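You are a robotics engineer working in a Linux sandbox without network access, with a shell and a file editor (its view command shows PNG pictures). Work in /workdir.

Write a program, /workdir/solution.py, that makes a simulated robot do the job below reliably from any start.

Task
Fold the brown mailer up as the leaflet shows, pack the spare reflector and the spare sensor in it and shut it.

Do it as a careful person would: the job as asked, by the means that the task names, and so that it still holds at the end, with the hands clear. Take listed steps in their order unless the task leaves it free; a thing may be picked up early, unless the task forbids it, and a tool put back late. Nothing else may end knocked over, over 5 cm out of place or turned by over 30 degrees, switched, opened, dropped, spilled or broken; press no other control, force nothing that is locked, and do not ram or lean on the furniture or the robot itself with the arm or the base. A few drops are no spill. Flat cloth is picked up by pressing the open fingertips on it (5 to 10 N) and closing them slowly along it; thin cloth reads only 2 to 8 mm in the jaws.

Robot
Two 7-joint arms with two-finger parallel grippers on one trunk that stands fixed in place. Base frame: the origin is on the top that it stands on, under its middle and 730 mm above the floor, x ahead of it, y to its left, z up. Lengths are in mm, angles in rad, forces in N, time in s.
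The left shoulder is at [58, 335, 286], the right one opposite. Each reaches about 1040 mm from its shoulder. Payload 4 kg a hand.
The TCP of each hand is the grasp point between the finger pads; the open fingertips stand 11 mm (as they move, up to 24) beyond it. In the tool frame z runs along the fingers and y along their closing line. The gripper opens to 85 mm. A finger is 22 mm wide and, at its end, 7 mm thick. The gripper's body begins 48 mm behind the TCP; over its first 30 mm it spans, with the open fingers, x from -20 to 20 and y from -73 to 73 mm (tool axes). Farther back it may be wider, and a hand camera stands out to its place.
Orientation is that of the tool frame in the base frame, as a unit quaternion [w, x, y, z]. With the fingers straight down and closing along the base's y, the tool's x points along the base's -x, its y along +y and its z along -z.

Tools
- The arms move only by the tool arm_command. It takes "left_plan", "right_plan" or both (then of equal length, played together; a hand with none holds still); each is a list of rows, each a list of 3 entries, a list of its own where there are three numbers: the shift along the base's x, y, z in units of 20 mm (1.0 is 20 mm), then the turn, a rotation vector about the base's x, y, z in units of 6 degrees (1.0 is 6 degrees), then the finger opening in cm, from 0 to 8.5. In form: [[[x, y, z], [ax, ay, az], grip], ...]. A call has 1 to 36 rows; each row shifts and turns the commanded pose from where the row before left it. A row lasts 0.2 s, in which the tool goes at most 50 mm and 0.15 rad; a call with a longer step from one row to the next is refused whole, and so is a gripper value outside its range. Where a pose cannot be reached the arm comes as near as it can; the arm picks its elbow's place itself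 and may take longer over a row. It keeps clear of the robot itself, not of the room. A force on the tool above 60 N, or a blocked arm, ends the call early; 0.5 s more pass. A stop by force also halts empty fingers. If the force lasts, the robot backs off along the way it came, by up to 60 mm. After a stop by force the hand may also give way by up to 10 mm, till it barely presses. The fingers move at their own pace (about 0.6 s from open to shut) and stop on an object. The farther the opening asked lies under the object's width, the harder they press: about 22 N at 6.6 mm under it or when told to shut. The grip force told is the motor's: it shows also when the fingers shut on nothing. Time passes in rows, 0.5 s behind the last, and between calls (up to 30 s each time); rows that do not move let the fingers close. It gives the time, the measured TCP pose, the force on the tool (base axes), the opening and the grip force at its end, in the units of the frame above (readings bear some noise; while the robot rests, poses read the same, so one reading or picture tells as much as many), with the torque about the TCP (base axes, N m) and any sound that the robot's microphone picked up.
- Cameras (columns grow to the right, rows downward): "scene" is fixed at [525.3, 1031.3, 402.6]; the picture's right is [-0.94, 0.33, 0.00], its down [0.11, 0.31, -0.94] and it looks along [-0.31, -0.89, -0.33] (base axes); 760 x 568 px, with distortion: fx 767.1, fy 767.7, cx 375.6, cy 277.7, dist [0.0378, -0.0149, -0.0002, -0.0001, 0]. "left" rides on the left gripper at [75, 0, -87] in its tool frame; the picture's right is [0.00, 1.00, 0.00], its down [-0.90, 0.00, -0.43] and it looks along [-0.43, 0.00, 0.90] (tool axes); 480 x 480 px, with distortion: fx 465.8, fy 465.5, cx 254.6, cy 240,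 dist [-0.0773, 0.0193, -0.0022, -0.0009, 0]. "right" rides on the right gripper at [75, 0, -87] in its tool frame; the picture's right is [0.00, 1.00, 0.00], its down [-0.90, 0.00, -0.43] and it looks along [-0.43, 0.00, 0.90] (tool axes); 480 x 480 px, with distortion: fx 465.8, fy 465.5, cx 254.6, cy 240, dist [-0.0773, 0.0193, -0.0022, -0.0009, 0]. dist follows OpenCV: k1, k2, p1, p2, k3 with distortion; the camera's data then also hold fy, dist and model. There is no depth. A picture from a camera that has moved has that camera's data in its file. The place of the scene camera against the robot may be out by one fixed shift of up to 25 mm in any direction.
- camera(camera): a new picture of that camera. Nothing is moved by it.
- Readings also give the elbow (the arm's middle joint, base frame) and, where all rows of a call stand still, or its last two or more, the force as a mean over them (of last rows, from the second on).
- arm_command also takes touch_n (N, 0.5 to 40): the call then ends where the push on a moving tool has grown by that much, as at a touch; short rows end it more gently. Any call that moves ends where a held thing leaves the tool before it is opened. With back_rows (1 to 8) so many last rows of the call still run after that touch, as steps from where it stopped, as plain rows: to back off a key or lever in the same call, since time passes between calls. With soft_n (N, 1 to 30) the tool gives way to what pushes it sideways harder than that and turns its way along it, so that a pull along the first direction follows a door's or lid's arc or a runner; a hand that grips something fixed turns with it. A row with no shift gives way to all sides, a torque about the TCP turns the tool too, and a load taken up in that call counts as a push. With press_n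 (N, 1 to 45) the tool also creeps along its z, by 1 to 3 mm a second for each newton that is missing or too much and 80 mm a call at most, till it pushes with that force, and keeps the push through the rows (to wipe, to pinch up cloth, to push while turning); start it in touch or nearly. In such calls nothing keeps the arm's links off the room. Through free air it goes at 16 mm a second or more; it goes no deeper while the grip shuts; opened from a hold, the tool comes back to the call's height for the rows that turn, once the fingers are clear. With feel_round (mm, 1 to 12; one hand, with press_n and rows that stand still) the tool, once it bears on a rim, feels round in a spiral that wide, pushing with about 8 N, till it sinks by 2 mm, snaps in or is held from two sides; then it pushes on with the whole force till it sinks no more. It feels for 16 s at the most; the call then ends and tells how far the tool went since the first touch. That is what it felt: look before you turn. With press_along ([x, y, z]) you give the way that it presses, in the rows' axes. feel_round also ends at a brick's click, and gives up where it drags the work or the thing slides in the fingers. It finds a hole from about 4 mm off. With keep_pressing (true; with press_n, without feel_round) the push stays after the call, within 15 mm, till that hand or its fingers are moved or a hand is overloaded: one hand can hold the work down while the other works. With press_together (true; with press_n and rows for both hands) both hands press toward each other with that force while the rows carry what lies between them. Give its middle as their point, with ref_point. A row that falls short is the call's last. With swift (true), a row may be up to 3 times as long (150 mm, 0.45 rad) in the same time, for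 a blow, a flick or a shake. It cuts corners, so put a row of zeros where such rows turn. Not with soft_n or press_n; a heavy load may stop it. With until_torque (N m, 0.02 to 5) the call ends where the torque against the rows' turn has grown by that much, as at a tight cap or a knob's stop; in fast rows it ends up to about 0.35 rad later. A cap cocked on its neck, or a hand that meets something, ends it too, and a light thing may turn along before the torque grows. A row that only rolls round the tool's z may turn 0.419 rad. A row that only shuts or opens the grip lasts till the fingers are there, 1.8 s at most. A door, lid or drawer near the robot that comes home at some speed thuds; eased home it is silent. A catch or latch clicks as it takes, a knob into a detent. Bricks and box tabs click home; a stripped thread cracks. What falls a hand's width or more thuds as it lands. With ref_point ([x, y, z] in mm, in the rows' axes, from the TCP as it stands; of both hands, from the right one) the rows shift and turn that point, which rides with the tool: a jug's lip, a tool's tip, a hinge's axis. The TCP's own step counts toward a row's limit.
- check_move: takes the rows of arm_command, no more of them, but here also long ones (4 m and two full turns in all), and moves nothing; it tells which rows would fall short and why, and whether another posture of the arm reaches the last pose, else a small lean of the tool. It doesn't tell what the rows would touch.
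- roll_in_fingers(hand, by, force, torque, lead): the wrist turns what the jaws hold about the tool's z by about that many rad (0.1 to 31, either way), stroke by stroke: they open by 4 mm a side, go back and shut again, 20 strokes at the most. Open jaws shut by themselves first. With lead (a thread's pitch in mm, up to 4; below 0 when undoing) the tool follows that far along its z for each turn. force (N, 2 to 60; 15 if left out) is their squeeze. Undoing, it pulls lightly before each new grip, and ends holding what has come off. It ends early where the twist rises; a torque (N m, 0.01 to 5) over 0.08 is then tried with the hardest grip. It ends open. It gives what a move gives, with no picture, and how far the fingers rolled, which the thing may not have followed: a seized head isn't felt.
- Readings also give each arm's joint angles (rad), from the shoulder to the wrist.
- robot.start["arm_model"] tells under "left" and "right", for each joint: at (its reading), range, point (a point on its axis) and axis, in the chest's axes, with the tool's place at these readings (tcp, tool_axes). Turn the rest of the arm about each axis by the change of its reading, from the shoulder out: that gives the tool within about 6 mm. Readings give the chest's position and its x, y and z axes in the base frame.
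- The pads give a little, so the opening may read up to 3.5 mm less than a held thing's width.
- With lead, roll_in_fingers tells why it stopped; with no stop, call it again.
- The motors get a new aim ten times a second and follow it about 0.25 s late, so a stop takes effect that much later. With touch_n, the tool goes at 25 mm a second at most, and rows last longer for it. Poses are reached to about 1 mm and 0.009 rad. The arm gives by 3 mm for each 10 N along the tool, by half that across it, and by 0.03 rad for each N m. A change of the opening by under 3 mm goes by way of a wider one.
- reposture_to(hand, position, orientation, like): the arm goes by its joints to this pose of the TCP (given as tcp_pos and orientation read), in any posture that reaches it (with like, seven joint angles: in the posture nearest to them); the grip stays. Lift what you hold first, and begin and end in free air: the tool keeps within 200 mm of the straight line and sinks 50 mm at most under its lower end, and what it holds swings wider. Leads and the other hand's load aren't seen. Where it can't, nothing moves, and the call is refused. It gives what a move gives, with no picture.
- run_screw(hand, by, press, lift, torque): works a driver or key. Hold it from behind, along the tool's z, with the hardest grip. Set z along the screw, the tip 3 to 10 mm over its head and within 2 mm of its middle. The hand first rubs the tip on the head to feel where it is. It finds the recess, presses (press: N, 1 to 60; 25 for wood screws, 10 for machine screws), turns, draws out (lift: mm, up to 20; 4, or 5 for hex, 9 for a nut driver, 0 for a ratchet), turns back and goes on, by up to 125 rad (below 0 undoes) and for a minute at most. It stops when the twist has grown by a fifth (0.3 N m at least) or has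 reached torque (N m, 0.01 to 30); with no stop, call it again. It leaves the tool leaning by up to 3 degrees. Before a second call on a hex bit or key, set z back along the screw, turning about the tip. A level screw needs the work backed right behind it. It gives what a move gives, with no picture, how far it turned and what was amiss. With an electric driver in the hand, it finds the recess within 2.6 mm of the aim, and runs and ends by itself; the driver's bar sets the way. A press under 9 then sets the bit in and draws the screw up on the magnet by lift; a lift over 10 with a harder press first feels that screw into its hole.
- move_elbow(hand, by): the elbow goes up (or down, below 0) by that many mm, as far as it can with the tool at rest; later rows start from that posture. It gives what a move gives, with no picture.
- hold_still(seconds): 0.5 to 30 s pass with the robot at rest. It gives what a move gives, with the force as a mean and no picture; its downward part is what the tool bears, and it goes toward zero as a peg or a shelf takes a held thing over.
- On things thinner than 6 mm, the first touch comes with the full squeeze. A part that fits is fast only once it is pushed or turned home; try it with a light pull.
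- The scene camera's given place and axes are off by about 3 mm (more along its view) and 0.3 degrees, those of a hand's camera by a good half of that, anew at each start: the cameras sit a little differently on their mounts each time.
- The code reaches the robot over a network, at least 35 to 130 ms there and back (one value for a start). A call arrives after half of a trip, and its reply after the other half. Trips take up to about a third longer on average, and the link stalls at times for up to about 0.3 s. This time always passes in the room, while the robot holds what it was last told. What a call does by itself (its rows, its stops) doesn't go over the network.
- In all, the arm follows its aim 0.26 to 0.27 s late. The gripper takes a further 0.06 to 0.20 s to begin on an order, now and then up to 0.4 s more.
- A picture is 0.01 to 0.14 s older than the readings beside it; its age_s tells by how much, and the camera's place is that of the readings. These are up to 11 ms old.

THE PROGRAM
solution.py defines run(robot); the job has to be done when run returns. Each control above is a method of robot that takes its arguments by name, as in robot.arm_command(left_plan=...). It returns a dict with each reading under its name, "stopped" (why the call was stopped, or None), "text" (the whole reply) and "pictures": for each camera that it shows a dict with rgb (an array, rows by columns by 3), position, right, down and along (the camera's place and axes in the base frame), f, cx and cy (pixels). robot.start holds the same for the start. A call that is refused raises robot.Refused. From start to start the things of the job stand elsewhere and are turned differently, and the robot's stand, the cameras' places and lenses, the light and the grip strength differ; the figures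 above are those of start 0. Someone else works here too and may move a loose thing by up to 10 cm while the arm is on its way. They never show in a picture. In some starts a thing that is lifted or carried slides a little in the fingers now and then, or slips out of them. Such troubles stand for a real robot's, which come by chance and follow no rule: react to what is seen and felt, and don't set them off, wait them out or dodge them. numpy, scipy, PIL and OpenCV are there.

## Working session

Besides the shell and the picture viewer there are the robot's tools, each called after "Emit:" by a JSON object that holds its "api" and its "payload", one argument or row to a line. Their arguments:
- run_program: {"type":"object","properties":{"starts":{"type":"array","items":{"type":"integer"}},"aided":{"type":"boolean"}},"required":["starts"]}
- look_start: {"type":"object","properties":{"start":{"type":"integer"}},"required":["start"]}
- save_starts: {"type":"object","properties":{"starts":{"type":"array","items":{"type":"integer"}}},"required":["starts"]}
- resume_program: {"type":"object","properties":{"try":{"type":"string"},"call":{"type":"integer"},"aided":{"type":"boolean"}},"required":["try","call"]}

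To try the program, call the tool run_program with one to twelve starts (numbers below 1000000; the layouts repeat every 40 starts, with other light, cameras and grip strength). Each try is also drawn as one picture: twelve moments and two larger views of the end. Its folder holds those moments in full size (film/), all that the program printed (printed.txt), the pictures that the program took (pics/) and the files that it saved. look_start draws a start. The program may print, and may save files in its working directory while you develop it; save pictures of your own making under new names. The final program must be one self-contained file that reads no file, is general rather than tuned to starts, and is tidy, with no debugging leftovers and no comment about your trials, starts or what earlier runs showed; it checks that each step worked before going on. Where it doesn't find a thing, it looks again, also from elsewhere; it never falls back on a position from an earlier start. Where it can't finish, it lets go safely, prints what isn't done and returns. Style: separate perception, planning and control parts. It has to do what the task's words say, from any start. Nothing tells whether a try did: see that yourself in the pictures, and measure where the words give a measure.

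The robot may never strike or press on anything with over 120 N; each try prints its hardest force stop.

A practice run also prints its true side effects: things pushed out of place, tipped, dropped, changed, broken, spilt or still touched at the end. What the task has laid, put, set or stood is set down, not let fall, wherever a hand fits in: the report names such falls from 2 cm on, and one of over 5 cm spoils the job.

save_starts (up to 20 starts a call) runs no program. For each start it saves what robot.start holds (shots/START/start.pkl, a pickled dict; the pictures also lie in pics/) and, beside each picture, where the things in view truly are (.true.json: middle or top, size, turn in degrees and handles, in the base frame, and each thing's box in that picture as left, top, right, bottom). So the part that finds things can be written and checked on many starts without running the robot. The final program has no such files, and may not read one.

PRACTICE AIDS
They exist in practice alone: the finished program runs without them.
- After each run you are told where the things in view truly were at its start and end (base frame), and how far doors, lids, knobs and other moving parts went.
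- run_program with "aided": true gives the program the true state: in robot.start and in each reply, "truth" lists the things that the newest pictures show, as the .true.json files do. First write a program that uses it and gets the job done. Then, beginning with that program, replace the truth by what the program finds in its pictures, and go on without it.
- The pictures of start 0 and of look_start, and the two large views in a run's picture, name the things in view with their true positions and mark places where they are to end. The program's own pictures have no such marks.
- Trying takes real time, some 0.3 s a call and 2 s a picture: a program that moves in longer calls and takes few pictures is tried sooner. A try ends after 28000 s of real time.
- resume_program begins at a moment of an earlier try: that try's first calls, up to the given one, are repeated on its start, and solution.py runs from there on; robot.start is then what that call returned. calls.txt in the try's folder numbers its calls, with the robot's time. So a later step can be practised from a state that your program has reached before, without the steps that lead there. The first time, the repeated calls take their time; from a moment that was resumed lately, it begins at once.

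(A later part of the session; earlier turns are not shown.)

```bash
cd /workdir && cat src/b_see.py src/b_items.py
```

```text
# ------------------------------------------------------------------------------------------
# Perception
# ------------------------------------------------------------------------------------------

CARD_TINT = vec(1.0, 0.82, 0.595)
CAMERA_PLACE = vec(75, 0, -87)
CAMERA_AXES = tool_frame(vec(-0.43, 0, 0.9), Y)
MOUNT_ERROR = vec(1.7, 1.7, 2.5, 0.18, 0.18, 0.18)
COARSE = 2
LOWEST_FOLD = {"front ear": -60, "lid": -21, "tuck": -15}


class View:
    """A hand camera's picture. mount corrects the camera's place and axes, gain its colour cast."""

    def __init__(self, camera, picture, opening, mount=np.zeros(6), gain=np.ones(3)):
        self.camera, self.picture = camera, picture
        self.given = vec(*picture["position"]), np.column_stack([picture[k] for k in ("right", "down", "along")])
        self.set_mount(mount)
        fingers = [(part - CAMERA_PLACE) @ CAMERA_AXES @ self.axes.T + self.position for part in finger_parts(opening)]
        self.clear = cv2.dilate(self.fill(fingers), np.ones((9, 9))) == 0
        self.set_gain(gain)

    def set_mount(self, mount):
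        position, axes = self.given
        self.position, self.axes = position + axes @ mount[:3], axes @ turn(mount[3:])

    def set_gain(self, gain):
        self.rgb = (np.asarray(self.picture["rgb"]) * gain).astype(np.float32)
        red, green, blue = np.moveaxis(np.log(cv2.GaussianBlur(self.rgb, (0, 0), 0.8) + 4), 2, 0)
        self.warmth, self.greenness = red - blue, green - (red + blue) / 2
        lit = self.clear & (self.rgb.max(2) > 30)
        self.card = lit & (self.warmth > 0.3) & (self.warmth < 0.85) & (abs(self.greenness - 0.07) < 0.13)
        self.blue = lit & (self.warmth < -0.03) & (abs(self.greenness) < 0.1)
        self.tan = np.where(self.clear, self.rgb[..., 0] - self.rgb[..., 2], np.nan)
        known = cv2.morphologyEx((self.card | self.blue).astype(np.uint8), cv2.MORPH_CLOSE, np.ones((7, 7)))
        contrast = np.tanh(cv2.morphologyEx(red, cv2.MORPH_GRADIENT, np.ones((3, 3))) / 0.2) - 0.45
        self.area_evidence, self.line_evidence = (
            cv2.resize(image, None, fx=1 / COARSE, fy=1 / COARSE, interpolation=cv2.INTER_AREA)
            for image in (1.1 * self.card - 0.9 * self.blue - 0.1 * self.clear, contrast * known))

    def project(self, points):
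        """Pixels of points; far outside the picture for those that the camera does not face."""
        local = (points - self.position) @ self.axes
        depth = np.maximum(local[..., 2], 1)
        x, y = local[..., 0] / depth, local[..., 1] / depth
        k1, k2, p1, p2, k3 = self.picture.get("dist", np.zeros(5))
        r2 = np.minimum(x * x + y * y, 1)
        radial = 1 + r2 * (k1 + r2 * (k2 + r2 * k3))
        near = r2 < 1
        column = x * radial + near * (2 * p1 * x * y + p2 * (r2 + 2 * x * x))
        row = y * radial + near * (2 * p2 * x * y + p1 * (r2 + 2 * y * y))
        focus = self.picture["f"], self.picture.get("fy", self.picture["f"])
        return np.stack([column, row], -1) * focus + (self.picture["cx"], self.picture["cy"])

    def sample(self, image, pixels, outside=0.0):
        pixels = np.clip(pixels, -1e4, 1e4).astype(np.float32)
        return cv2.remap(image.astype(np.float32), pixels[..., 0], pixels[..., 1], cv2.INTER_LINEAR,
                         borderValue=(outside,) * 4)

    def on_plane(self, image, grid, height, outside=0.0):
        """The image as it lies on the level plane at that height."""
        return self.sample(image, self.project(grid.points + height * UP), outside)

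    def fill(self, bodies, shrink=1):
        """The mask of these convex bodies, each given by its corners."""
        mask = np.zeros(np.array(np.shape(self.picture["rgb"])[:2]) // shrink, np.uint8)
        for corners in bodies:
            pixels = (np.clip(self.project(corners), -2e4, 2e4) + 0.5) / shrink - 0.5
            cv2.fillPoly(mask, [cv2.convexHull(np.round(pixels * 8).astype(np.int32))], 1, shift=3)
        return mask

    def rays(self, rows, columns):
        x, y = (columns - self.picture["cx"]) / self.picture["f"], (rows - self.picture["cy"]) / self.picture["f"]
        return np.column_stack([x, y, np.ones(len(x))]) @ self.axes.T


class Grid:
    """Square cells on the bench's plane; rows go along y and columns along x."""

    def __init__(self, centre, half, cell):
        self.cell = cell
        self.corner = vec(*centre[:2]) - half
        xs, ys = (self.corner[k] + cell * np.arange(int(2 * half[k] / cell) + 1) for k in (0, 1))
        self.points = np.stack([*np.meshgrid(xs, ys), np.zeros((len(ys), len(xs)))], -1)

    def cells(self, points):
        return (np.asarray(points)[..., :2] - self.corner) / self.cell

    def fill(self, polygons):
        mask = np.zeros(self.points.shape[:2], np.uint8)
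        for polygon in polygons:
            cv2.fillPoly(mask, [np.round(self.cells(polygon) * 8).astype(np.int32)], 1, shift=3)
        return mask


BENCH = Grid((250, 0), vec(500, 900), 5)


def search_blank(views):
    """The flat blank's rough place from anywhere on the bench, and the share of it that shows as card."""
    card = sum(view.on_plane(view.card, BENCH, CARD) for view in views)
    blue = sum(view.on_plane(view.blue, BENCH, CARD) for view in views)
    evidence = ((card - blue) / np.maximum(card + blue, 1) - 0.2 * (card + blue < 0.5)).astype(np.float32)
    window, best = Grid((0, 0), vec(350, 350), BENCH.cell), (-1, None)
    for yaw in range(-180, 180, 3):
        shape = window.fill(Mailer({"x": 0, "y": 0, "yaw": yaw}).outlines().values()).astype(np.float32)
        score = cv2.filter2D(evidence, -1, shape / shape.sum(), borderType=cv2.BORDER_CONSTANT)
        row, column = np.unravel_index(score.argmax(), score.shape)
        if score[row, column] > best[0]:
            x, y, _ = BENCH.points[row, column]
            best = score[row, column], Mailer({"x": x, "y": y, "yaw": yaw})
    return best[1], best[0]


def blank_edges():
    """Points along the panels' edges: the panel's number, the point and the outward direction."""
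    edges = []
    for number, (*_, outline) in enumerate(PANELS.values()):
        for a, b in zip(outline, np.roll(outline, -1, 0)):
            for point in np.linspace(a, b, int(np.linalg.norm(b - a) // 7) + 2)[1:-1]:
                u, v, _ = abs(point)
                tab_or_notch = (u > 238 and 20 < v < 50) or (u < 14 and v > 120)
                if number and not tab_or_notch:
                    outward = np.cross(unit(b - a), UP)
                    edges.append((number, point + 0.3 * outward, outward))
    return tuple(map(np.array, zip(*edges)))


EDGE_PANEL, EDGE_POINT, EDGE_OUTWARD = blank_edges()


def place_points(mailer, panels, points):
    rotations, shifts = map(np.array, zip(*mailer.placements().values()))
    return np.einsum("nij,nj->ni", rotations[panels], points) + shifts[panels]


def render(view, mailer):
    """A coarse picture of the mailer, in which each flat stretch of card has its own number."""
    labels, nearest = np.zeros(view.area_evidence.shape, np.uint8), np.full(view.area_evidence.shape, np.inf)
    numbers = {}
    for name, corners in mailer.slabs().items():
        parent = PANELS[name][0]
        numbers[name] = numbers[parent] if parent and abs(mailer[name]) < 50 else len(numbers) + 1
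        rows, columns = np.nonzero(view.fill([corners], COARSE))
        normal, depths = corners[len(corners) // 2] - corners[0], (corners - view.position) @ view.axes[:, 2]
        slant = view.rays(COARSE * (rows + 0.5), COARSE * (columns + 0.5)) @ normal
        depth = (corners.mean(0) - view.position) @ normal / np.where(slant == 0, 1e-9, slant)
        depth = np.clip(depth, depths.min(), depths.max())
        ahead = depth < nearest[rows, columns]
        labels[rows[ahead], columns[ahead]], nearest[rows[ahead], columns[ahead]] = numbers[name], depth[ahead]
    return labels


def match_edges(view, mailer, reach):
    """Where the picture shows the mailer's silhouette, within reach mm of where it is expected."""
    middle = place_points(mailer, EDGE_PANEL, EDGE_POINT)
    normal = place_points(mailer, EDGE_PANEL, EDGE_POINT + UP) - middle
    sight = view.position - middle
    distance = np.linalg.norm(sight, axis=1)
    facing = (sight * normal).sum(1) / distance
    local = EDGE_POINT + np.sign(facing)[:, None] * UP * CARD / 2
    pixels = view.project(place_points(mailer, EDGE_PANEL, local))
    along = view.project(place_points(mailer, EDGE_PANEL, local + np.cross(UP, EDGE_OUTWARD))) - pixels
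    outward = view.project(place_points(mailer, EDGE_PANEL, local + EDGE_OUTWARD)) - pixels
    across = along[:, ::-1] * (1, -1) / (np.linalg.norm(along, axis=1, keepdims=True) + 1e-9)
    across *= np.sign((across * outward).sum(1, keepdims=True))
    scale = view.picture["f"] / distance
    longest = np.ceil(min(2 * reach, 18)) + 5
    steps = np.arange(-longest, longest + 0.1, 0.5)
    lines = pixels[:, None] + steps[:, None] * across[:, None]
    tan = view.sample(view.tan, lines, np.nan)
    card = view.sample(view.card, lines)
    drop = np.zeros_like(tan)
    drop[:, 6:-2] = (tan[:, 4:-4] - tan[:, 8:]) / np.maximum(tan[:, :-8], 15) * (card[:, :-8] > 0.9)
    drop = np.nan_to_num(drop)
    offset = abs(steps) / np.maximum(reach * scale, 2.5)[:, None]
    peak = np.clip((drop * (offset < 1) * (1 - 0.4 * offset ** 2)).argmax(1), 1, len(steps) - 2)
    before, top, after = (drop[np.arange(len(peak)), peak + k] for k in (-1, 0, 1))
    found = steps[peak] + 0.25 * (before - after) / np.minimum(before - 2 * top + after, -1e-6)
    beyond = pixels[:, None] + (scale[:, None] * (3, 6))[..., None] * across[:, None]
    good = (top > 0.25) & (top >= before) & (top >= after) & (abs(facing) > 0.1)
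    good &= view.sample(view.fill(mailer.slabs().values()), beyond).max(1) < 0.5
    return EDGE_PANEL[good], local[good], (pixels + found[:, None] * across)[good], across[good] / scale[good, None]


def refine_mailer(views, mailer, spread, reaches=(8, 5, 3, 2), mounts=None):
    """Fits the values named in spread to the edges seen; with mounts, also the cameras' mounts."""
    names, cameras = list(spread), list(mounts or ())
    prior = np.concatenate([[mailer[name] for name in names]] + [np.zeros(6) for _ in cameras])
    sigma = np.concatenate([list(spread.values())] + [MOUNT_ERROR for _ in cameras])
    values = np.concatenate([prior[:len(names)]] + [mounts[camera] for camera in cameras])

    def apply(values):
        for camera, mount in zip(cameras, values[len(names):].reshape(-1, 6)):
            mounts[camera] = mount
            for view in views:
                if view.camera == camera:
                    view.set_mount(mount)
        return mailer.changed(dict(zip(names, values)))

    def errors(values, matches):
        fitted = apply(values)
        return np.concatenate([((view.project(place_points(fitted, panels, local)) - target) * across).sum(1)
                               for view, (panels, local, target, across) in zip(views, matches)])

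    for reach in reaches:
        matches = [match_edges(view, apply(values), reach) for view in views]
        error = errors(values, matches)
        slopes = np.column_stack([(errors(values + 0.01 * step, matches) - error) / 0.01
                                  for step in np.eye(len(values))])
        change = np.zeros(len(values))
        for width in reach * vec(1, 0.6, 0.4, 0.3, 0.3):
            weight = 0.3 / (1 + ((error + slopes @ change) / width) ** 2) ** 2
            certainty = slopes.T @ (slopes * weight[:, None]) + np.diag(sigma ** -2.0)
            change = np.linalg.solve(certainty, (prior - values) / sigma ** 2 - slopes.T @ (weight * error))
        values = values + change
    return apply(values)


def agreement(views, mailer, lines):
    """How well the mailer's silhouette, and if asked the lines between its panels, fit the views."""
    score = 0.0
    for view in views:
        pixel = COARSE * np.linalg.norm(view.position - mailer.origin) / view.picture["f"]
        labels = render(view, mailer) if lines else view.fill(mailer.slabs().values(), COARSE)
        score += view.area_evidence[labels > 0].sum() * pixel ** 2 / 60
        if lines:
            score += view.line_evidence[cv2.morphologyEx(labels, cv2.MORPH_GRADIENT, np.ones((3, 3))) > 0].sum() * pixel / 8
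    return score


def mismatch(views, mailer):
    """The share of the mailer's silhouette that shows bare bench, or that card beside it would add."""
    wrong = total = 0
    for view in views:
        shape = view.fill(mailer.slabs().values())
        core, rim, near = (cv2.erode(shape, np.ones((5, 5))), cv2.dilate(shape, np.ones((5, 5))),
                           cv2.dilate(shape, np.ones((41, 41))))
        core &= 1 - view.fill([mailer.inside()])
        wrong += view.blue[core > 0].sum() + view.card[near > rim].sum()
        total += view.card[shape > 0].sum()
    return (wrong + 1) / (total + 1)


def track_mailer(views, mailer, doubts=(), shift=0):
    """The mailer as the views show it. The folds named in doubts may be far from what was expected;
    shift is how far it may have slid beyond a few mm."""
    def scan(name, candidates, lines):
        scores = [agreement(views, mailer.changed({name: value}), lines) - abs(value - expected[name]) / 30
                  for value in candidates]
        return mailer.changed({name: candidates[np.argmax(scores)]})

    expected = mailer
    for reach in (shift, shift / 2, shift / 4, shift / 8) if shift else ():
        for name, size in (("x", 1), ("y", 1), ("yaw", 0.4)):
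            mailer = scan(name, mailer[name] + size * np.linspace(-reach, reach, 21), False)
    for lines in (False, True):
        for name in doubts:
            lowest = LOWEST_FOLD.get(name if isinstance(name, str) else name[0], 0)
            mailer = scan(name, np.append(np.arange(lowest, 100, 3), expected[name]), lines)
        spread = {name: 3 for name in list(PANELS)[1:] if mailer[name] > 3 or name in doubts}
        mailer = refine_mailer(views, mailer, {"x": 6, "y": 6, "yaw": 2, **spread}, (4, 3, 2) if lines else (10, 6, 4))
    return mailer


def card_gain(views, mailer):
    """The channel gains that give the card in these views its known tint."""
    pixels = np.concatenate([view.rgb[(view.fill(mailer.outlines().values()) > 0) & view.card] for view in views])
    pixels = pixels[pixels[:, 0] <= max(245, np.percentile(pixels[:, 0], 10))] if len(pixels) else pixels
    if len(pixels) < 2000:
        return np.ones(3)
    gain = CARD_TINT / np.median(pixels, 0)
    return gain / gain.mean()


def bench_map(views, mailer):
    """The cells that show as the mailer's bench with nothing standing on it."""
    blank = BENCH.fill(mailer.outlines().values())
    seen = (sum(view.on_plane(view.blue, BENCH, 0) for view in views) > 0.5) | (blank > 0)
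    seen = cv2.morphologyEx(seen.astype(np.uint8), cv2.MORPH_CLOSE, np.ones((3, 3)))
    _, parts = cv2.connectedComponents(cv2.morphologyEx(seen, cv2.MORPH_OPEN, np.ones((5, 5))))
    return parts == np.bincount(parts[blank > 0]).argmax()


def item_colour(view, name):
    """The pixels that have this item's colour."""
    if name == "reflector":
        return (view.warmth > 0.2) & (view.greenness < -0.12)
    bench = np.median(view.warmth[view.blue]) if view.blue.any() else -0.2
    return (view.warmth < bench - 0.25) & (view.rgb[..., 2] > 30) & (view.greenness < 0.12)


def fit_outline(view, item, reach, yaws):
    """The item's pose, within reach mm and at one of yaws, whose top has the sharpest four edges in the view."""
    half, best = int(reach + item.length / 2) + 3, (-1, None)
    a, b = np.meshgrid(np.arange(-half, half + 1), np.arange(-half, half + 1))
    span = np.arange(half - reach, half + reach + 1)
    for yaw in yaws:
        along, across = heading(yaw), heading(yaw + 90)
        points = item.centre + item.height * UP + a[..., None] * along + b[..., None] * across
        patch = np.log(view.sample(view.rgb, view.project(points)) + 20)
        ends = cv2.blur(cv2.Sobel(patch, -1, 1, 0, scale=0.25), (1, item.width - 8))
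        sides = cv2.blur(cv2.Sobel(patch, -1, 0, 1, scale=0.25), (item.length - 8, 1))
        ends, sides = (np.tanh(np.linalg.norm(edges, axis=2) / 0.5) for edges in (ends, sides))
        score = np.prod([ends[np.ix_(span, span + k * (item.length // 2))]
                         * sides[np.ix_(span + k * (item.width // 2), span)] for k in (1, -1)], 0) ** 0.25
        row, column = np.unravel_index(score.argmax(), score.shape)
        if score[row, column] > best[0]:
            centre = item.centre + (column - reach) * along + (row - reach) * across
            best = score[row, column], Item(item.name, centre, yaw)
    return best


def judge_item(view, item):
    """The share of the item that has its colour, and of the ground round it that is bench or card."""
    body, inner, outer = (view.fill([np.vstack([item.outline(margin, z) for z in (0, item.height)])]) > 0
                          for margin in (-3, 5, 20))
    colour, ring = item_colour(view, item.name), outer & ~inner
    ground = (view.blue | view.card) & ~colour
    return colour[body].sum() / max(body.sum(), 1), ground[ring].sum() / max(ring.sum(), 1)


def search_item(views, name, bench):
    """The item, if one of the views shows it on the bench or in the mailer, and how surely."""
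    near_bench = cv2.dilate(bench.astype(np.uint8), np.ones((17, 17))) > 0
    best = None, 0.27
    for view in views:
        colour = near_bench & (view.on_plane(item_colour(view, name), BENCH, Item.SIZES[name][2]) > 0.3)
        colour = cv2.morphologyEx(colour.astype(np.uint8), cv2.MORPH_CLOSE, np.ones((3, 3)))
        _, _, stats, middles = cv2.connectedComponentsWithStats(colour)
        for area, middle in zip(stats[1:, cv2.CC_STAT_AREA] * BENCH.cell ** 2, middles[1:]):
            guess = Item(name, BENCH.corner + BENCH.cell * middle, 0)
            if not 500 < area < 9000 or judge_item(view, guess)[1] < 0.35:
                continue
            _, item = fit_outline(view, guess, 26, range(0, 180, 5))
            sharpness, item = fit_outline(view, item, 3, item.yaw + np.arange(-4, 5))
            coloured, clear = judge_item(view, item)
            score = sharpness * min(1, 0.3 + 2 * coloured) * clear * unit(view.position - item.centre)[2] ** 0.5
            DBG_FIT.append((name, views.index(view), item.centre[:2], item.yaw, *np.round([sharpness, coloured, clear, score], 2)))  #DBG
            if score > best[1]:
                best = item, score
    return best


class Eyes:
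    """The hand cameras, with what the blank has taught of their mounts and colour casts."""

    def __init__(self, arms):
        self.arms = arms
        self.mounts = {hand: np.zeros(6) for hand in HANDS}
        self.gains = {hand: np.ones(3) for hand in HANDS}

    def view(self, hand):
        return View(hand, self.arms.picture(hand), self.arms.opening(hand), self.mounts[hand], self.gains[hand])

    def calibrate(self, views, mailer):
        """Learns from views of the flat blank from several sides, and returns the blank's exact place."""
        for hand in HANDS:
            own = [view for view in views if view.camera == hand]
            self.gains[hand] = self.gains[hand] * card_gain(own, mailer)
            for view in own:
                view.set_gain(self.gains[hand])
        spread = {"x": 10, "y": 10, "yaw": 3}
        mailer = refine_mailer(views, mailer, spread, (15, 8, 5))
        return refine_mailer(views, mailer, spread, (6, 4, 3, 2), self.mounts)
```

```bash
cd /workdir && sed -n 352,380p src/e_job.py; cat dev/sim_pass2.py | head -60; cat mk.py
```

```text
        require(self.at_work_place() and self.mailer["front"] > 25, "the blank has not come to the work place")
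        crease = front_crease(self.mailer, side * 35)
        self.arms.travel({hand: crease.prop(upright, 25, 72)})
        self.follow(hand, [crease.prop(upright, angle, 63) for angle in (40, 55, 68, 80)]
                    + crease.sweep(upright, (95, 110), 48) + crease.sweep(leaning, (125, 140), 52), 8)
        flat = crease.push(leaning, 175, 52)
        self.arms.follow(hand, [crease.push(leaning, 160, 52), flat, shifted(flat, -5.4 * UP)] + still(1), 3)
        self.follow(hand, crease.sweep(leaning, (165, 150, 135, 120, 100, 85), 52)
                    + [tips_on(self.mailer.point(side * 35, -100, 52), leaning)], 8)
        self.look(SIDES, {"front": 86, **{("front ear", side): -39 for side in SIDES}})
        require(self.mailer["front"] > 72, "the front wall does not stay up")

    def crease_side(self, side):
        """Turns both ears of a side in, and starts the crease of its inner wall."""
        hand, outward = HAND[side], side * self.mailer.u
        front_ear, back_ear, inner = ("front ear", side), ("back ear", side), ("inner", side)
        self.pin(HAND[-side], (-side * 68, 56, CARD), (-side * 80,))
        self.look([side])
        mailer = self.mailer
        if mailer[front_ear] < 70:
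            crease, rotation = Crease(mailer.point(side * 104.5, -66.5, 32), outward, mailer.v), mailer.tool(0, 10)
            self.arms.travel({hand: crease.push(rotation, -65, 45)})
            self.follow(hand, crease.sweep(rotation, [*range(-40, 161, 20), 175], 45), 10)
            self.follow(hand, crease.sweep(rotation, (160, 140, 120, 100, 80, 65), 45), 10)
        if mailer[back_ear] < 70:
            crease, rotation = Crease(mailer.point(side * 104.5, 98, CARD / 2), outward), mailer.tool(0, 25)
            self.raise_edge(hand, rotation, crease, 62.5, bite=10)
            self.follow(hand, crease.sweep(rotation, (95, 110, 125, 140, 155, 166, 175), 46), 8)
            self.follow(hand, crease.sweep(rotation, (160, 140, 120, 100, 85), 46) + [crease.beside(rotation, 36, 46)], 10)
import sys; sys.path.insert(0,'dev')
from sim_pass import *
from multiprocessing import Pool
PATHS={
'old':[(108,80),(104,77),(101,74),(99,70),(99,66),(100,63),(102,60),(103,58),(103,54)],
'in':[(108,80),(104,77),(101,74),(98,71),(96,68),(95,65),(97,62),(101,60),(103,58),(103,54)],
'diag':[(110,79),(107,76),(104,72),(102,68),(100,64),(99,61),(101,58),(103,54)],
'diag2':[(111,78),(108,74),(105,70),(103,66),(101,62),(100,58),(102,54)],
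'diag3':[(109,79),(105,76),(102,72),(100,68),(98,64),(97,61),(99,58),(102,54)],
'flat':[(116,76),(110,76),(106,75),(103,72),(101,69),(101,65),(102,61),(103,54)],
}
U=(-6,-3,0,3); Z=(4,2,0,-2); RA=(1.1,1.3,1.5); MU=(.3,.55,.8)
def f(name):
    g=np.array([(u,z,r,mu) for mu in MU for r in RA for z in Z for u in U],float)
    m,q,b=run(PRE+PATHS[name],g[:,0],g[:,1],g[:,3],ratio=g[:,2],slide=6,speed=.012)
    c=np.array(['I' if m[j,2]>=85 else 'i' if m[j,2]>70 else '.' if m[j,1]>55 else 't' for j in range(len(g))]).reshape(3,3,4,4)
    return '\n'.join(f'{name:7} '+' | '.join(' '.join(''.join(z) for z in r) for r in mu) for mu in c)+f' b{np.median(b):.1f}'
if __name__=='__main__':
    with Pool(2) as p: print(*p.map(f,list(PATHS)),sep='\n')
"""mk.py [final] [cheat] [stop=N] [resume=RUN:STEP]"""
import sys,re,pickle
A=sys.argv[1:]; final='final' in A
parts=['a_head','a_model']+([] if final else ['dbg'])+['b_see','b_items','c_plan','c_control','e_job']
s=''.join(open(f'/workdir/src/{p}.py').read() for p in parts)
if final: s=''.join(l for l in s.splitlines(True) if '#DBG' not in l)
if 'cheat' in A: s=s.replace('CHEAT=False','CHEAT=True')
for a in A:
    if a.startswith('stop='): s=s.replace('STOP=None','STOP='+a[5:])
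    if a.startswith('resume='):
        r,i=a[7:].split(':'); b=open(f'/workdir/runs/{r}/step{i}.pkl','rb').read(); print('try',r,'call',pickle.loads(b)['call'])
        s=s.replace('RESUME=None','RESUME='+repr(b))
for a in A:
    if a.startswith('exp='): s+='\n'+open('/workdir/dev/'+a[4:]+'.py').read()
open('/workdir/solution.py','w').write(s)
```

```bash
cd /workdir && grep -n "STEP 7" -A60 runs/057_start29/log.txt | cut -c1-220 | head -90; cat dev/roll_stats.py
```

```text
187:STEP 7 the second side wall call=181 clock=468
188-#182 hold_wall:1576 l 263,105,107 g40 sw-104 | 
189-#183 hold_wall:1577 l 261,106,46 F0,1,6 g9 sw-105 | 
190-#184 let_go:1161 r 279,-104,99 e0,0,3 g40 | B=88 lbe=89 
191-#185 close_second_side:1594 r 365,-150,251 g85 | F=86 B=87 
192-SEEN#186 close_second_side:1594 mis=0.005 279.5,-0.4,90.4  OFF rfe:81/90 rT:84/94 rI:96/86
193-#187 roll_wall:1543 r 258,-257,33 e-1,-1,3 g0 | 
194-#188 roll_wall:1544 r 258,-76,114 e1,2,3 g0 | lO=88 lT=10 lI=60 
195-#189 roll_wall:1546 r 258,-165,116 g0 | B=85 lO=51 lT=2 lI=37 
196-#190 roll_wall:1547 r 258,-124,106 e1,1,3 F0,0,2 g0 | lfe=88 lO=77 lT=5 lI=41 
197-#191 roll_wall:1548 r 259,-101,91 e2,2,7 F0,0,12 g0 | lO=82 lT=14 lI=113 
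198-#192 roll_wall:1550 r 259,-161,109 e2,0,3 g50 | lfe=85 lO=58 lT=2 lI=64 
199-#193 roll_wall:1551 r 258,-96,78 g50 | lfe=90 lO=90 lT=8 lI=107 
200-#194 roll_wall:1553 r 257,-88,54 g44 | lI=126 
201-#195 roll_wall:1553 r 257,-90,44 e0,1,3 g41 | lI=136 
202-#196 roll_wall:1553 r 258,-91,34 e1,0,4 F1,-3,5 g42 | lT=10 
203-#197 roll_wall:1553 r 258,-94,34 g31 | lT=27 lI=131 stopped in row 2 (right hand): the held thing left the tool; the commanded pose is now the measured one
204-#198 roll_wall:1553 r 258,-95,32 g31 | 
205-#199 roll_wall:1553 r 258,-99,33 F1,3,-1 g22 | lT=38 lI=129 
206-#200 roll_wall:1553 r 257,-102,34 g12 | lT=53 lI=123 
207-#201 roll_wall:1554 r 257,-105,33 F2,2,-1 g9 | lT=58 
208-#202 roll_wall:1555 r 258,-103,36 F1,0,3 g10 | lT=59 lI=120 tilt1 
209-#203 roll_wall:1556 r 257,-105,33 g25 | lT=50 
210-#204 roll_wall:1561 r 276,-104,104 g0 | lfe=85 lO=42 lT=30 lI=82 
211-#205 roll_wall:1563 r 275,-104,94 g0 | lO=39 lI=90 
212-#206 roll_wall:1564 r 276,-102,92 e1,3,8 F-3,2,23 g0 | lfe=87 lT=32 
213-#207 roll_wall:1567 r 275,-104,104 g0 | lfe=85 lbe=88 lO=41 lT=30 lI=81 
214-#208 roll_wall:1563 r 314,-104,94 g0 | lO=36 lT=32 lI=91 
215-#209 roll_wall:1564 r 315,-102,92 e0,2,8 F-4,2,20 g0 | lfe=87 
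216-#210 roll_wall:1567 r 316,-104,104 g0 | lfe=85 lO=40 lT=30 lI=82 
217-#211 roll_wall:1563 r 249,-104,94 g0 | lO=36 lT=32 lI=92 
218-#212 roll_wall:1564 r 250,-103,92 e0,2,8 F-4,2,21 g0 | lfe=87 lbe=90 
219-#213 roll_wall:1567 r 250,-105,105 g0 | lfe=85 lO=40 lT=30 lI=82 
220-FAILED close_second_side the second side wall did not click home
221-#214 let_go:1161 l 273,107,103 g30 sw-100 | rT=93 
222-#215 hands_off:1174 l 274,106,203 e0,1,3 g30 sw-82 | 
223-#216 hands_off:1174 r 250,-105,200 g0 | lI=78 
224-#217 attempt:1183 l 397,142,391 g85 sw-75 r 403,-140,391 g85 | 
225-SEEN#219 attempt:1183 mis=0.000 279.3,0.6,90.3 lO=38 lT=46 lI=61 OFF rT:84/93 rI:96/87 lT:46/30 lI:61/78
226-#220 hold_wall:1576 l 259,105,109 e-1,0,3 g40 sw-94 | 
227-#221 hold_wall:1577 l 261,104,48 e1,-1,4 F1,0,3 g10 sw-107 | rI=88 
228-#222 close_second_side:1594 r 365,-149,249 g85 | 
229-SEEN#223 close_second_side:1594 mis=0.006 279.7,-0.8,90.5  OFF rT:84/92 rI:96/88 lT:46/30 lI:61/77
230-#224 roll_wall:1543 r 260,-254,28 g0 | 
231-#225 roll_wall:1544 r 257,-78,112 g0 | 
232-#226 roll_wall:1546 r 257,-166,115 g0 | 
233-#227 roll_wall:1547 r 257,-124,103 g0 | 
234-#228 roll_wall:1548 r 258,-101,93 e1,3,9 F-1,3,20 g0 | lbe=86 lO=48 lI=89 
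235-#229 roll_wall:1550 r 259,-161,106 g50 | lbe=84 lO=46 lI=77 
236-#230 roll_wall:1551 r 257,-98,87 e0,-1,11 F-1,-7,30 g52 | lbe=104 lO=65 lT=55 lI=61 
237-#231 roll_wall:1553 r 258,-95,88 e1,-6,36 g49 | lbe=92 lO=60 lT=34 lI=80 stopped in row 5 (right hand): the force on the tool passed its limit at 66 N (the readings are from after the stop); the commanded pose is now
238-FAILED close_second_side the right hand was stopped (stopped in row 5 (right hand): the force on the tool passed its limit at 66 N (the readings are from after the stop); the commanded pose is now the measured one)
239-#232 let_go:1161 l 274,105,105 g30 sw-100 | rT=91 lbe=89 lO=51 lI=86 
240-#233 hands_off:1174 l 272,105,203 e0,0,3 g30 sw-79 | 
241-#234 hands_off:1174 r 257,-95,198 g44 | lT=30 lI=78 
242-#235 attempt:1183 l 399,140,392 g85 sw-81 r 400,-141,388 g85 | 
243-SEEN#237 attempt:1183 mis=0.000 279.9,-0.0,90.6 lO=50 lT=40 lI=67 OFF rT:84/91 rI:96/88 lT:40/30 lI:67/78
244-#238 hold_wall:1576 l 262,105,110 e2,1,3 g40 sw-101 | 
245-#239 hold_wall:1577 l 262,103,49 e2,-1,5 F0,1,9 g9 sw-103 | rI=90 
246-#240 close_second_side:1594 r 368,-151,250 g85 | y=-2 
247-SEEN#241 close_second_side:1594 mis=0.007 279.7,-1.6,90.9  OFF rT:84/91 rI:96/90 lT:41/30 lI:67/77
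import re,sys,glob
for r in sorted(sum((glob.glob(f'runs/{n}_start*') for n in sys.argv[1:]),[])):
    st={}; out=[]; k=None; first=None; seen=None
    for l in open(r+'/log.txt'):
        if l.startswith('SEEN'):
            m=re.search(r'mis=\S+ ([-\d.]+),([-\d.]+),([-\d.]+)',l); seen=tuple(map(float,m.groups()))
        if not l.startswith('#'): continue
        for a,b in re.findall(r'(\w+)=(-?\d+)',l.split('|')[1]): st[a]=int(b)
        m=re.match(r'#\d+ roll_wall:(\d+) (\w) (\S+)( e\S+)?( F\S+)?',l)
        if not m: k=None if 'go_home' not in l else k; continue
        n=int(m[1])
        if first is None: first=n
        s='r' if m[2]=='l' else 'l'; d=n-first
        f=lambda:f"{st.get(s+'O',0)}/{st.get(s+'T',0)}/{st.get(s+'I',0)}"
        if d==0: out.append(f"\n   {m[2]} F{st['F']} B{st['B']} dy={seen[1]-st.get('y',0):+.0f} I0={st.get(s+'I')}")
        if d==4: out.append(f"{f()} y{m[3].split(',')[1]},{m[3].split(',')[2]} ->")
        if d==5: out.append(f"{f()} {m[3]}{m[4] or ''}{m[5] or ''} fe{st.get(s+'fe')} be{st.get(s+'be')} F{st['F']} B{st['B']}")
    print(r[5:],' '.join(out[:6]).replace('\n',' |'))
```

```bash
cd /workdir && cat dev/sim_pass.py; timeout 500 python3 dev/sim_pass2.py; python3 dev/roll_stats.py 057 | cut -c1-260
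```

```text
"""quasi-static 2D model of the wall-top crease pass; vectorised over error cases. x=u (outward), z up"""
import numpy as np
MY=np.array([96.,90.,90.]); EL=14.
def run(path,du,dz,mu,slide=1e9,ratio=1.0,log=None,speed=0.02,hard=0.0):
    n=len(du); q=np.tile([52.,2,36],(n,1)); mx=np.tile([90.,14,66],(n,1)); my=np.tile(MY,(n,1))*np.c_[np.ones(n),ratio*np.ones(n),np.ones(n)]
    box=np.zeros(n); fing=np.c_[path[0][0]+du,path[0][1]+dz]; stick=np.zeros((n,6)); prev=None
    P=np.vstack([np.linspace(a,b,max(2,int(np.hypot(*np.subtract(b,a))/speed/(1 if a[1]<86 else .3)))) for a,b in zip(path,path[1:])])
    d=lambda a:np.c_[np.cos(np.radians(a)),np.sin(np.radians(a))]
    for cmd in P:
        a=np.cumsum(q,1); e=[d(a[:,k]) for k in range(3)]; nn=[np.c_[v[:,1],-v[:,0]] for v in e]
        h=[np.c_[108+box,1.5+0*box]]
        for k,L in enumerate((63,7,61)): h.append(h[-1]+L*e[k])
        Q=np.zeros((n,3)); F=np.zeros((n,2)); cur=[]
        def add(j,body,pt,nrm,pen,tpos):
            nonlocal F
            N=25*np.maximum(pen,0); t=np.c_[-nrm[:,1],nrm[:,0]]
            if prev is not None: stick[:,j]+=10*(tpos-prev[j])
            stick[:,j]=np.clip(stick[:,j],-mu*N,mu*N); cur.append(tpos)
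            f=N[:,None]*nrm+stick[:,j:j+1]*t
            for k in range(body+1):
                r=pt-h[k]; Q[:,k]+=r[:,0]*f[:,1]-r[:,1]*f[:,0]
            F=F+f
        for j,c in enumerate(((-7,0.4),(7,0.4),(-13,6.5))):
            pt=fing+c; r=pt-h[2]; s=(r*e[2]).sum(1); pen=np.where((s>0)&(s<61),1.5-(r*nn[2]).sum(1),-1)
            add(j,2,pt,-nn[2],np.where(pen<3,pen,0),-s)
        for j,(body,pt) in enumerate(((2,h[2]+1.5*nn[2]),(1,h[2]+1.5*nn[1]),(1,h[1]+1.5*nn[1]))):
            r=pt-fing; pen=np.where(abs(r[:,0])<6.7,r[:,1],-1)
            add(3+j,body,pt,np.tile([0,-1.],(n,1)),np.where(pen<3,pen,0),-r[:,0])
        prev=cur
        rest=0.55*(mx-11)*(mx>EL+.01); M=my*(1+hard*(mx-EL)/90)*(q-rest)/(mx-rest)
        M[:,0]+=120*np.maximum(q[:,0]-89.5,0); M[:,1]+=40*np.maximum(a[:,1]-168,0)
        q+=np.clip((Q-M)*np.array([1e-4,2.5e-3,2e-3]),-.2,.2); mx=np.maximum(mx,q)
        box+=np.sign(F[:,0])*np.maximum(abs(F[:,0])-slide,0)*2e-3
        fing+=0.02*(np.c_[cmd[0]+du,cmd[1]+dz]-F*(0.9,0.42)-fing)
        if log is not None: log.append((cmd,q.copy(),F.copy()))
    return mx,q,box
PRE=[(170,91),(165,90),(151,81),(141,73.5),(123.6,76.7)]
def table(name,path,**k):
    g=np.array([(u,z) for z in (3,2,1,0,-1,-2,-3) for u in (-4,-2,0,2,4)],float)
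    print(name,k); R=[run(PRE+path,g[:,0],g[:,1],mu,**k) for mu in (0.4,0.55)]
    for i in range(0,35,5): print(f'  dz{g[i,1]:+.0f}',' | '.join(' '.join(f'{m[j,1]:3.0f}/{m[j,2]:3.0f}' for j in range(i,i+5)) for m,q,b in R), ' box',R[1][2][i+2].round(1))
if __name__=='__main__':
    table('old',[(108,80),(104,77),(101,74),(99,70),(99,66),(100,63),(102,60),(103,58),(103,57)])
old     ..ii .... .... .... | iIII ..ii .... .... | IIII iiii i.ii i...
old     ..ii .... .... .... | iiII ..ii ...i .... | IIII iiii ..ii ...i
old     ..ii .... .... .... | .iII ..ii ...i .... | iIII iiii ..ii ...i b0.0
in      .... .... .... .... | IiII i..i .... .... | IIII IIii Iii. I...
in      .... .... .... .... | ..II ..ii .... .... | IIII iiii ...i ....
in      .... .... .... .... | ..II ...i .... .... | iIII .iii ...i .... b0.0
diag    .... .... .... .... | iiii .... .... .... | iiii iiit .i.. ...t
diag    ...i .... .... .... | iiii ..ii ...i .... | iiiI iiii ..ii ...i
diag    .... .... .... .... | iiii ..ii ...i .... | iiiI iiii ..ii ...i b0.0
diag2   .... .... ...t .... | iiit .... ...t ...t | iiit iitt ...t ...t
diag2   ...i .... .... .... | iiii ..ii ...i .... | iiIi iiii ..ii ...i
diag2   .... .... .... .... | iiii ..ii ...i .... | iiii tiii ..ii ..ii b0.0
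diag3   .... .... .... .... | .iii .... .... .... | iiii iiii i.i. ....
diag3   .... .... .... .... | .iii ..ii ...i .... | iiiI .iii ..ii ....
diag3   .... .... .... .... | .iii ..ii ...i .... | iiiI .iii ..ii .... b0.0
flat    .... .... .... .... | ttii .... .... .... | iiii ttii .... ....
flat    .... .... .... .... | ttii ...i .... .... | tiii ttii ...t ....
flat    .... .... .... .... | ttii ..ti .... .... | iiii tiii ...i ...i b0.0
057_start27  |   l F87 B89 dy=-1 I0=30 79/4/40 y125,104 -> 87/86/40 258,101,90 e0,-3,6 F-2,-2,15 fe89 be89 F87 B89  |   r F87 B87 dy=-0 I0=30 77/6/45 y-124,103 -> 85/82/41 257,-101,91 e1,3,7 F-3,2,18 fe88 be89 F87 B87
057_start28  |   l F87 B89 dy=-1 I0=30 79/5/43 y125,104 -> 85/77/49 258,102,89 e-1,-2,5 F-1,-1,13 fe89 be89 F87 B89  |   r F87 B86 dy=-1 I0=30 76/6/45 y-126,105 -> 83/76/45 257,-103,91 e2,2,7 F-2,1,16 fe88 be89 F87 B86
057_start29  |   l F88 B91 dy=+1 I0=30 78/5/42 y125,103 -> 86/85/42 258,100,90 e0,-4,6 F-2,-3,18 fe88 be90 F88 B91  |   r F86 B87 dy=-0 I0=30 77/5/41 y-124,106 -> 82/14/113 259,-101,91 e2,2,7 F0,0,12 fe88 be89 F86 B85
057_start30  |   l F87 B89 dy=+1 I0=29 77/5/43 y125,104 -> 85/81/43 259,102,91 e0,-2,7 F-2,-1,19 fe89 be89 F87 B89  |   r F87 B85 dy=-1 I0=30 77/5/42 y-125,104 -> 84/79/42 257,-102,91 e2,1,7 F-1,0,16 fe88 be89 F87 B85
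057_start31  |   l F87 B90 dy=-2 I0=30 80/4/40 y124,103 -> 85/81/44 259,101,89 e1,-3,5 F-1,-3,15 fe88 be89 F87 B90  |   r F87 B85 dy=-0 I0=30 76/5/43 y-126,104 -> 85/81/41 252,-102,91 e1,1,7 F-2,2,15 fe88 be89 F87 B85
057_start33  |   l F87 B87 dy=-1 I0=30 80/4/40 y125,103 -> 85/80/46 258,100,90 e0,-4,5 F0,-4,15 fe89 be89 F87 B87  |   r F87 B85 dy=-0 I0=30 78/5/44 y-123,104 -> 84/74/49 256,-99,91 e-1,4,6 F-1,1,13 fe88 be89 F87 B85
057_start35  |   l F87 B89 dy=+1 I0=30 79/5/41 y124,103 -> 86/84/41 256,100,90 e-2,-3,6 F-2,-2,18 fe89 be89 F87 B89  |   r F87 B85 dy=-1 I0=30 77/5/41 y-126,104 -> 85/80/41 255,-102,91 e1,2,7 F-1,1,18 fe88 be89 F87 B85
057_start36  |   l F87 B90 dy=+1 I0=30 78/5/40 y125,103 -> 86/84/40 257,101,90 e-1,-3,6 F-2,0,15 fe88 be90 F87 B90  |   r F87 B85 dy=-1 I0=31 79/4/40 y-125,104 -> 85/81/43 257,-101,91 e0,3,7 F-2,2,19 fe88 be90 F87 B85
057_start37  |   l F88 B89 dy=-1 I0=31 79/5/42 y124,104 -> 85/80/46 258,100,89 e1,-3,5 F-1,-1,13 fe88 be90 F88 B89  |   r F88 B85 dy=+0 I0=30 78/5/42 y-126,105 -> 85/79/42 253,-103,91 e0,1,7 F-2,0,16 fe88 be88 F88 B85
057_start39  |   l F88 B89 dy=+0 I0=30 79/5/42 y124,104 -> 85/82/42 259,101,90 e1,-2,6 F-1,-1,15 fe88 be90 F88 B89  |   r F88 B85 dy=+0 I0=31 78/5/40 y-125,104 -> 85/80/45 252,-100,90 e0,4,6 F-2,3,16 fe88 be90 F88 B85
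```

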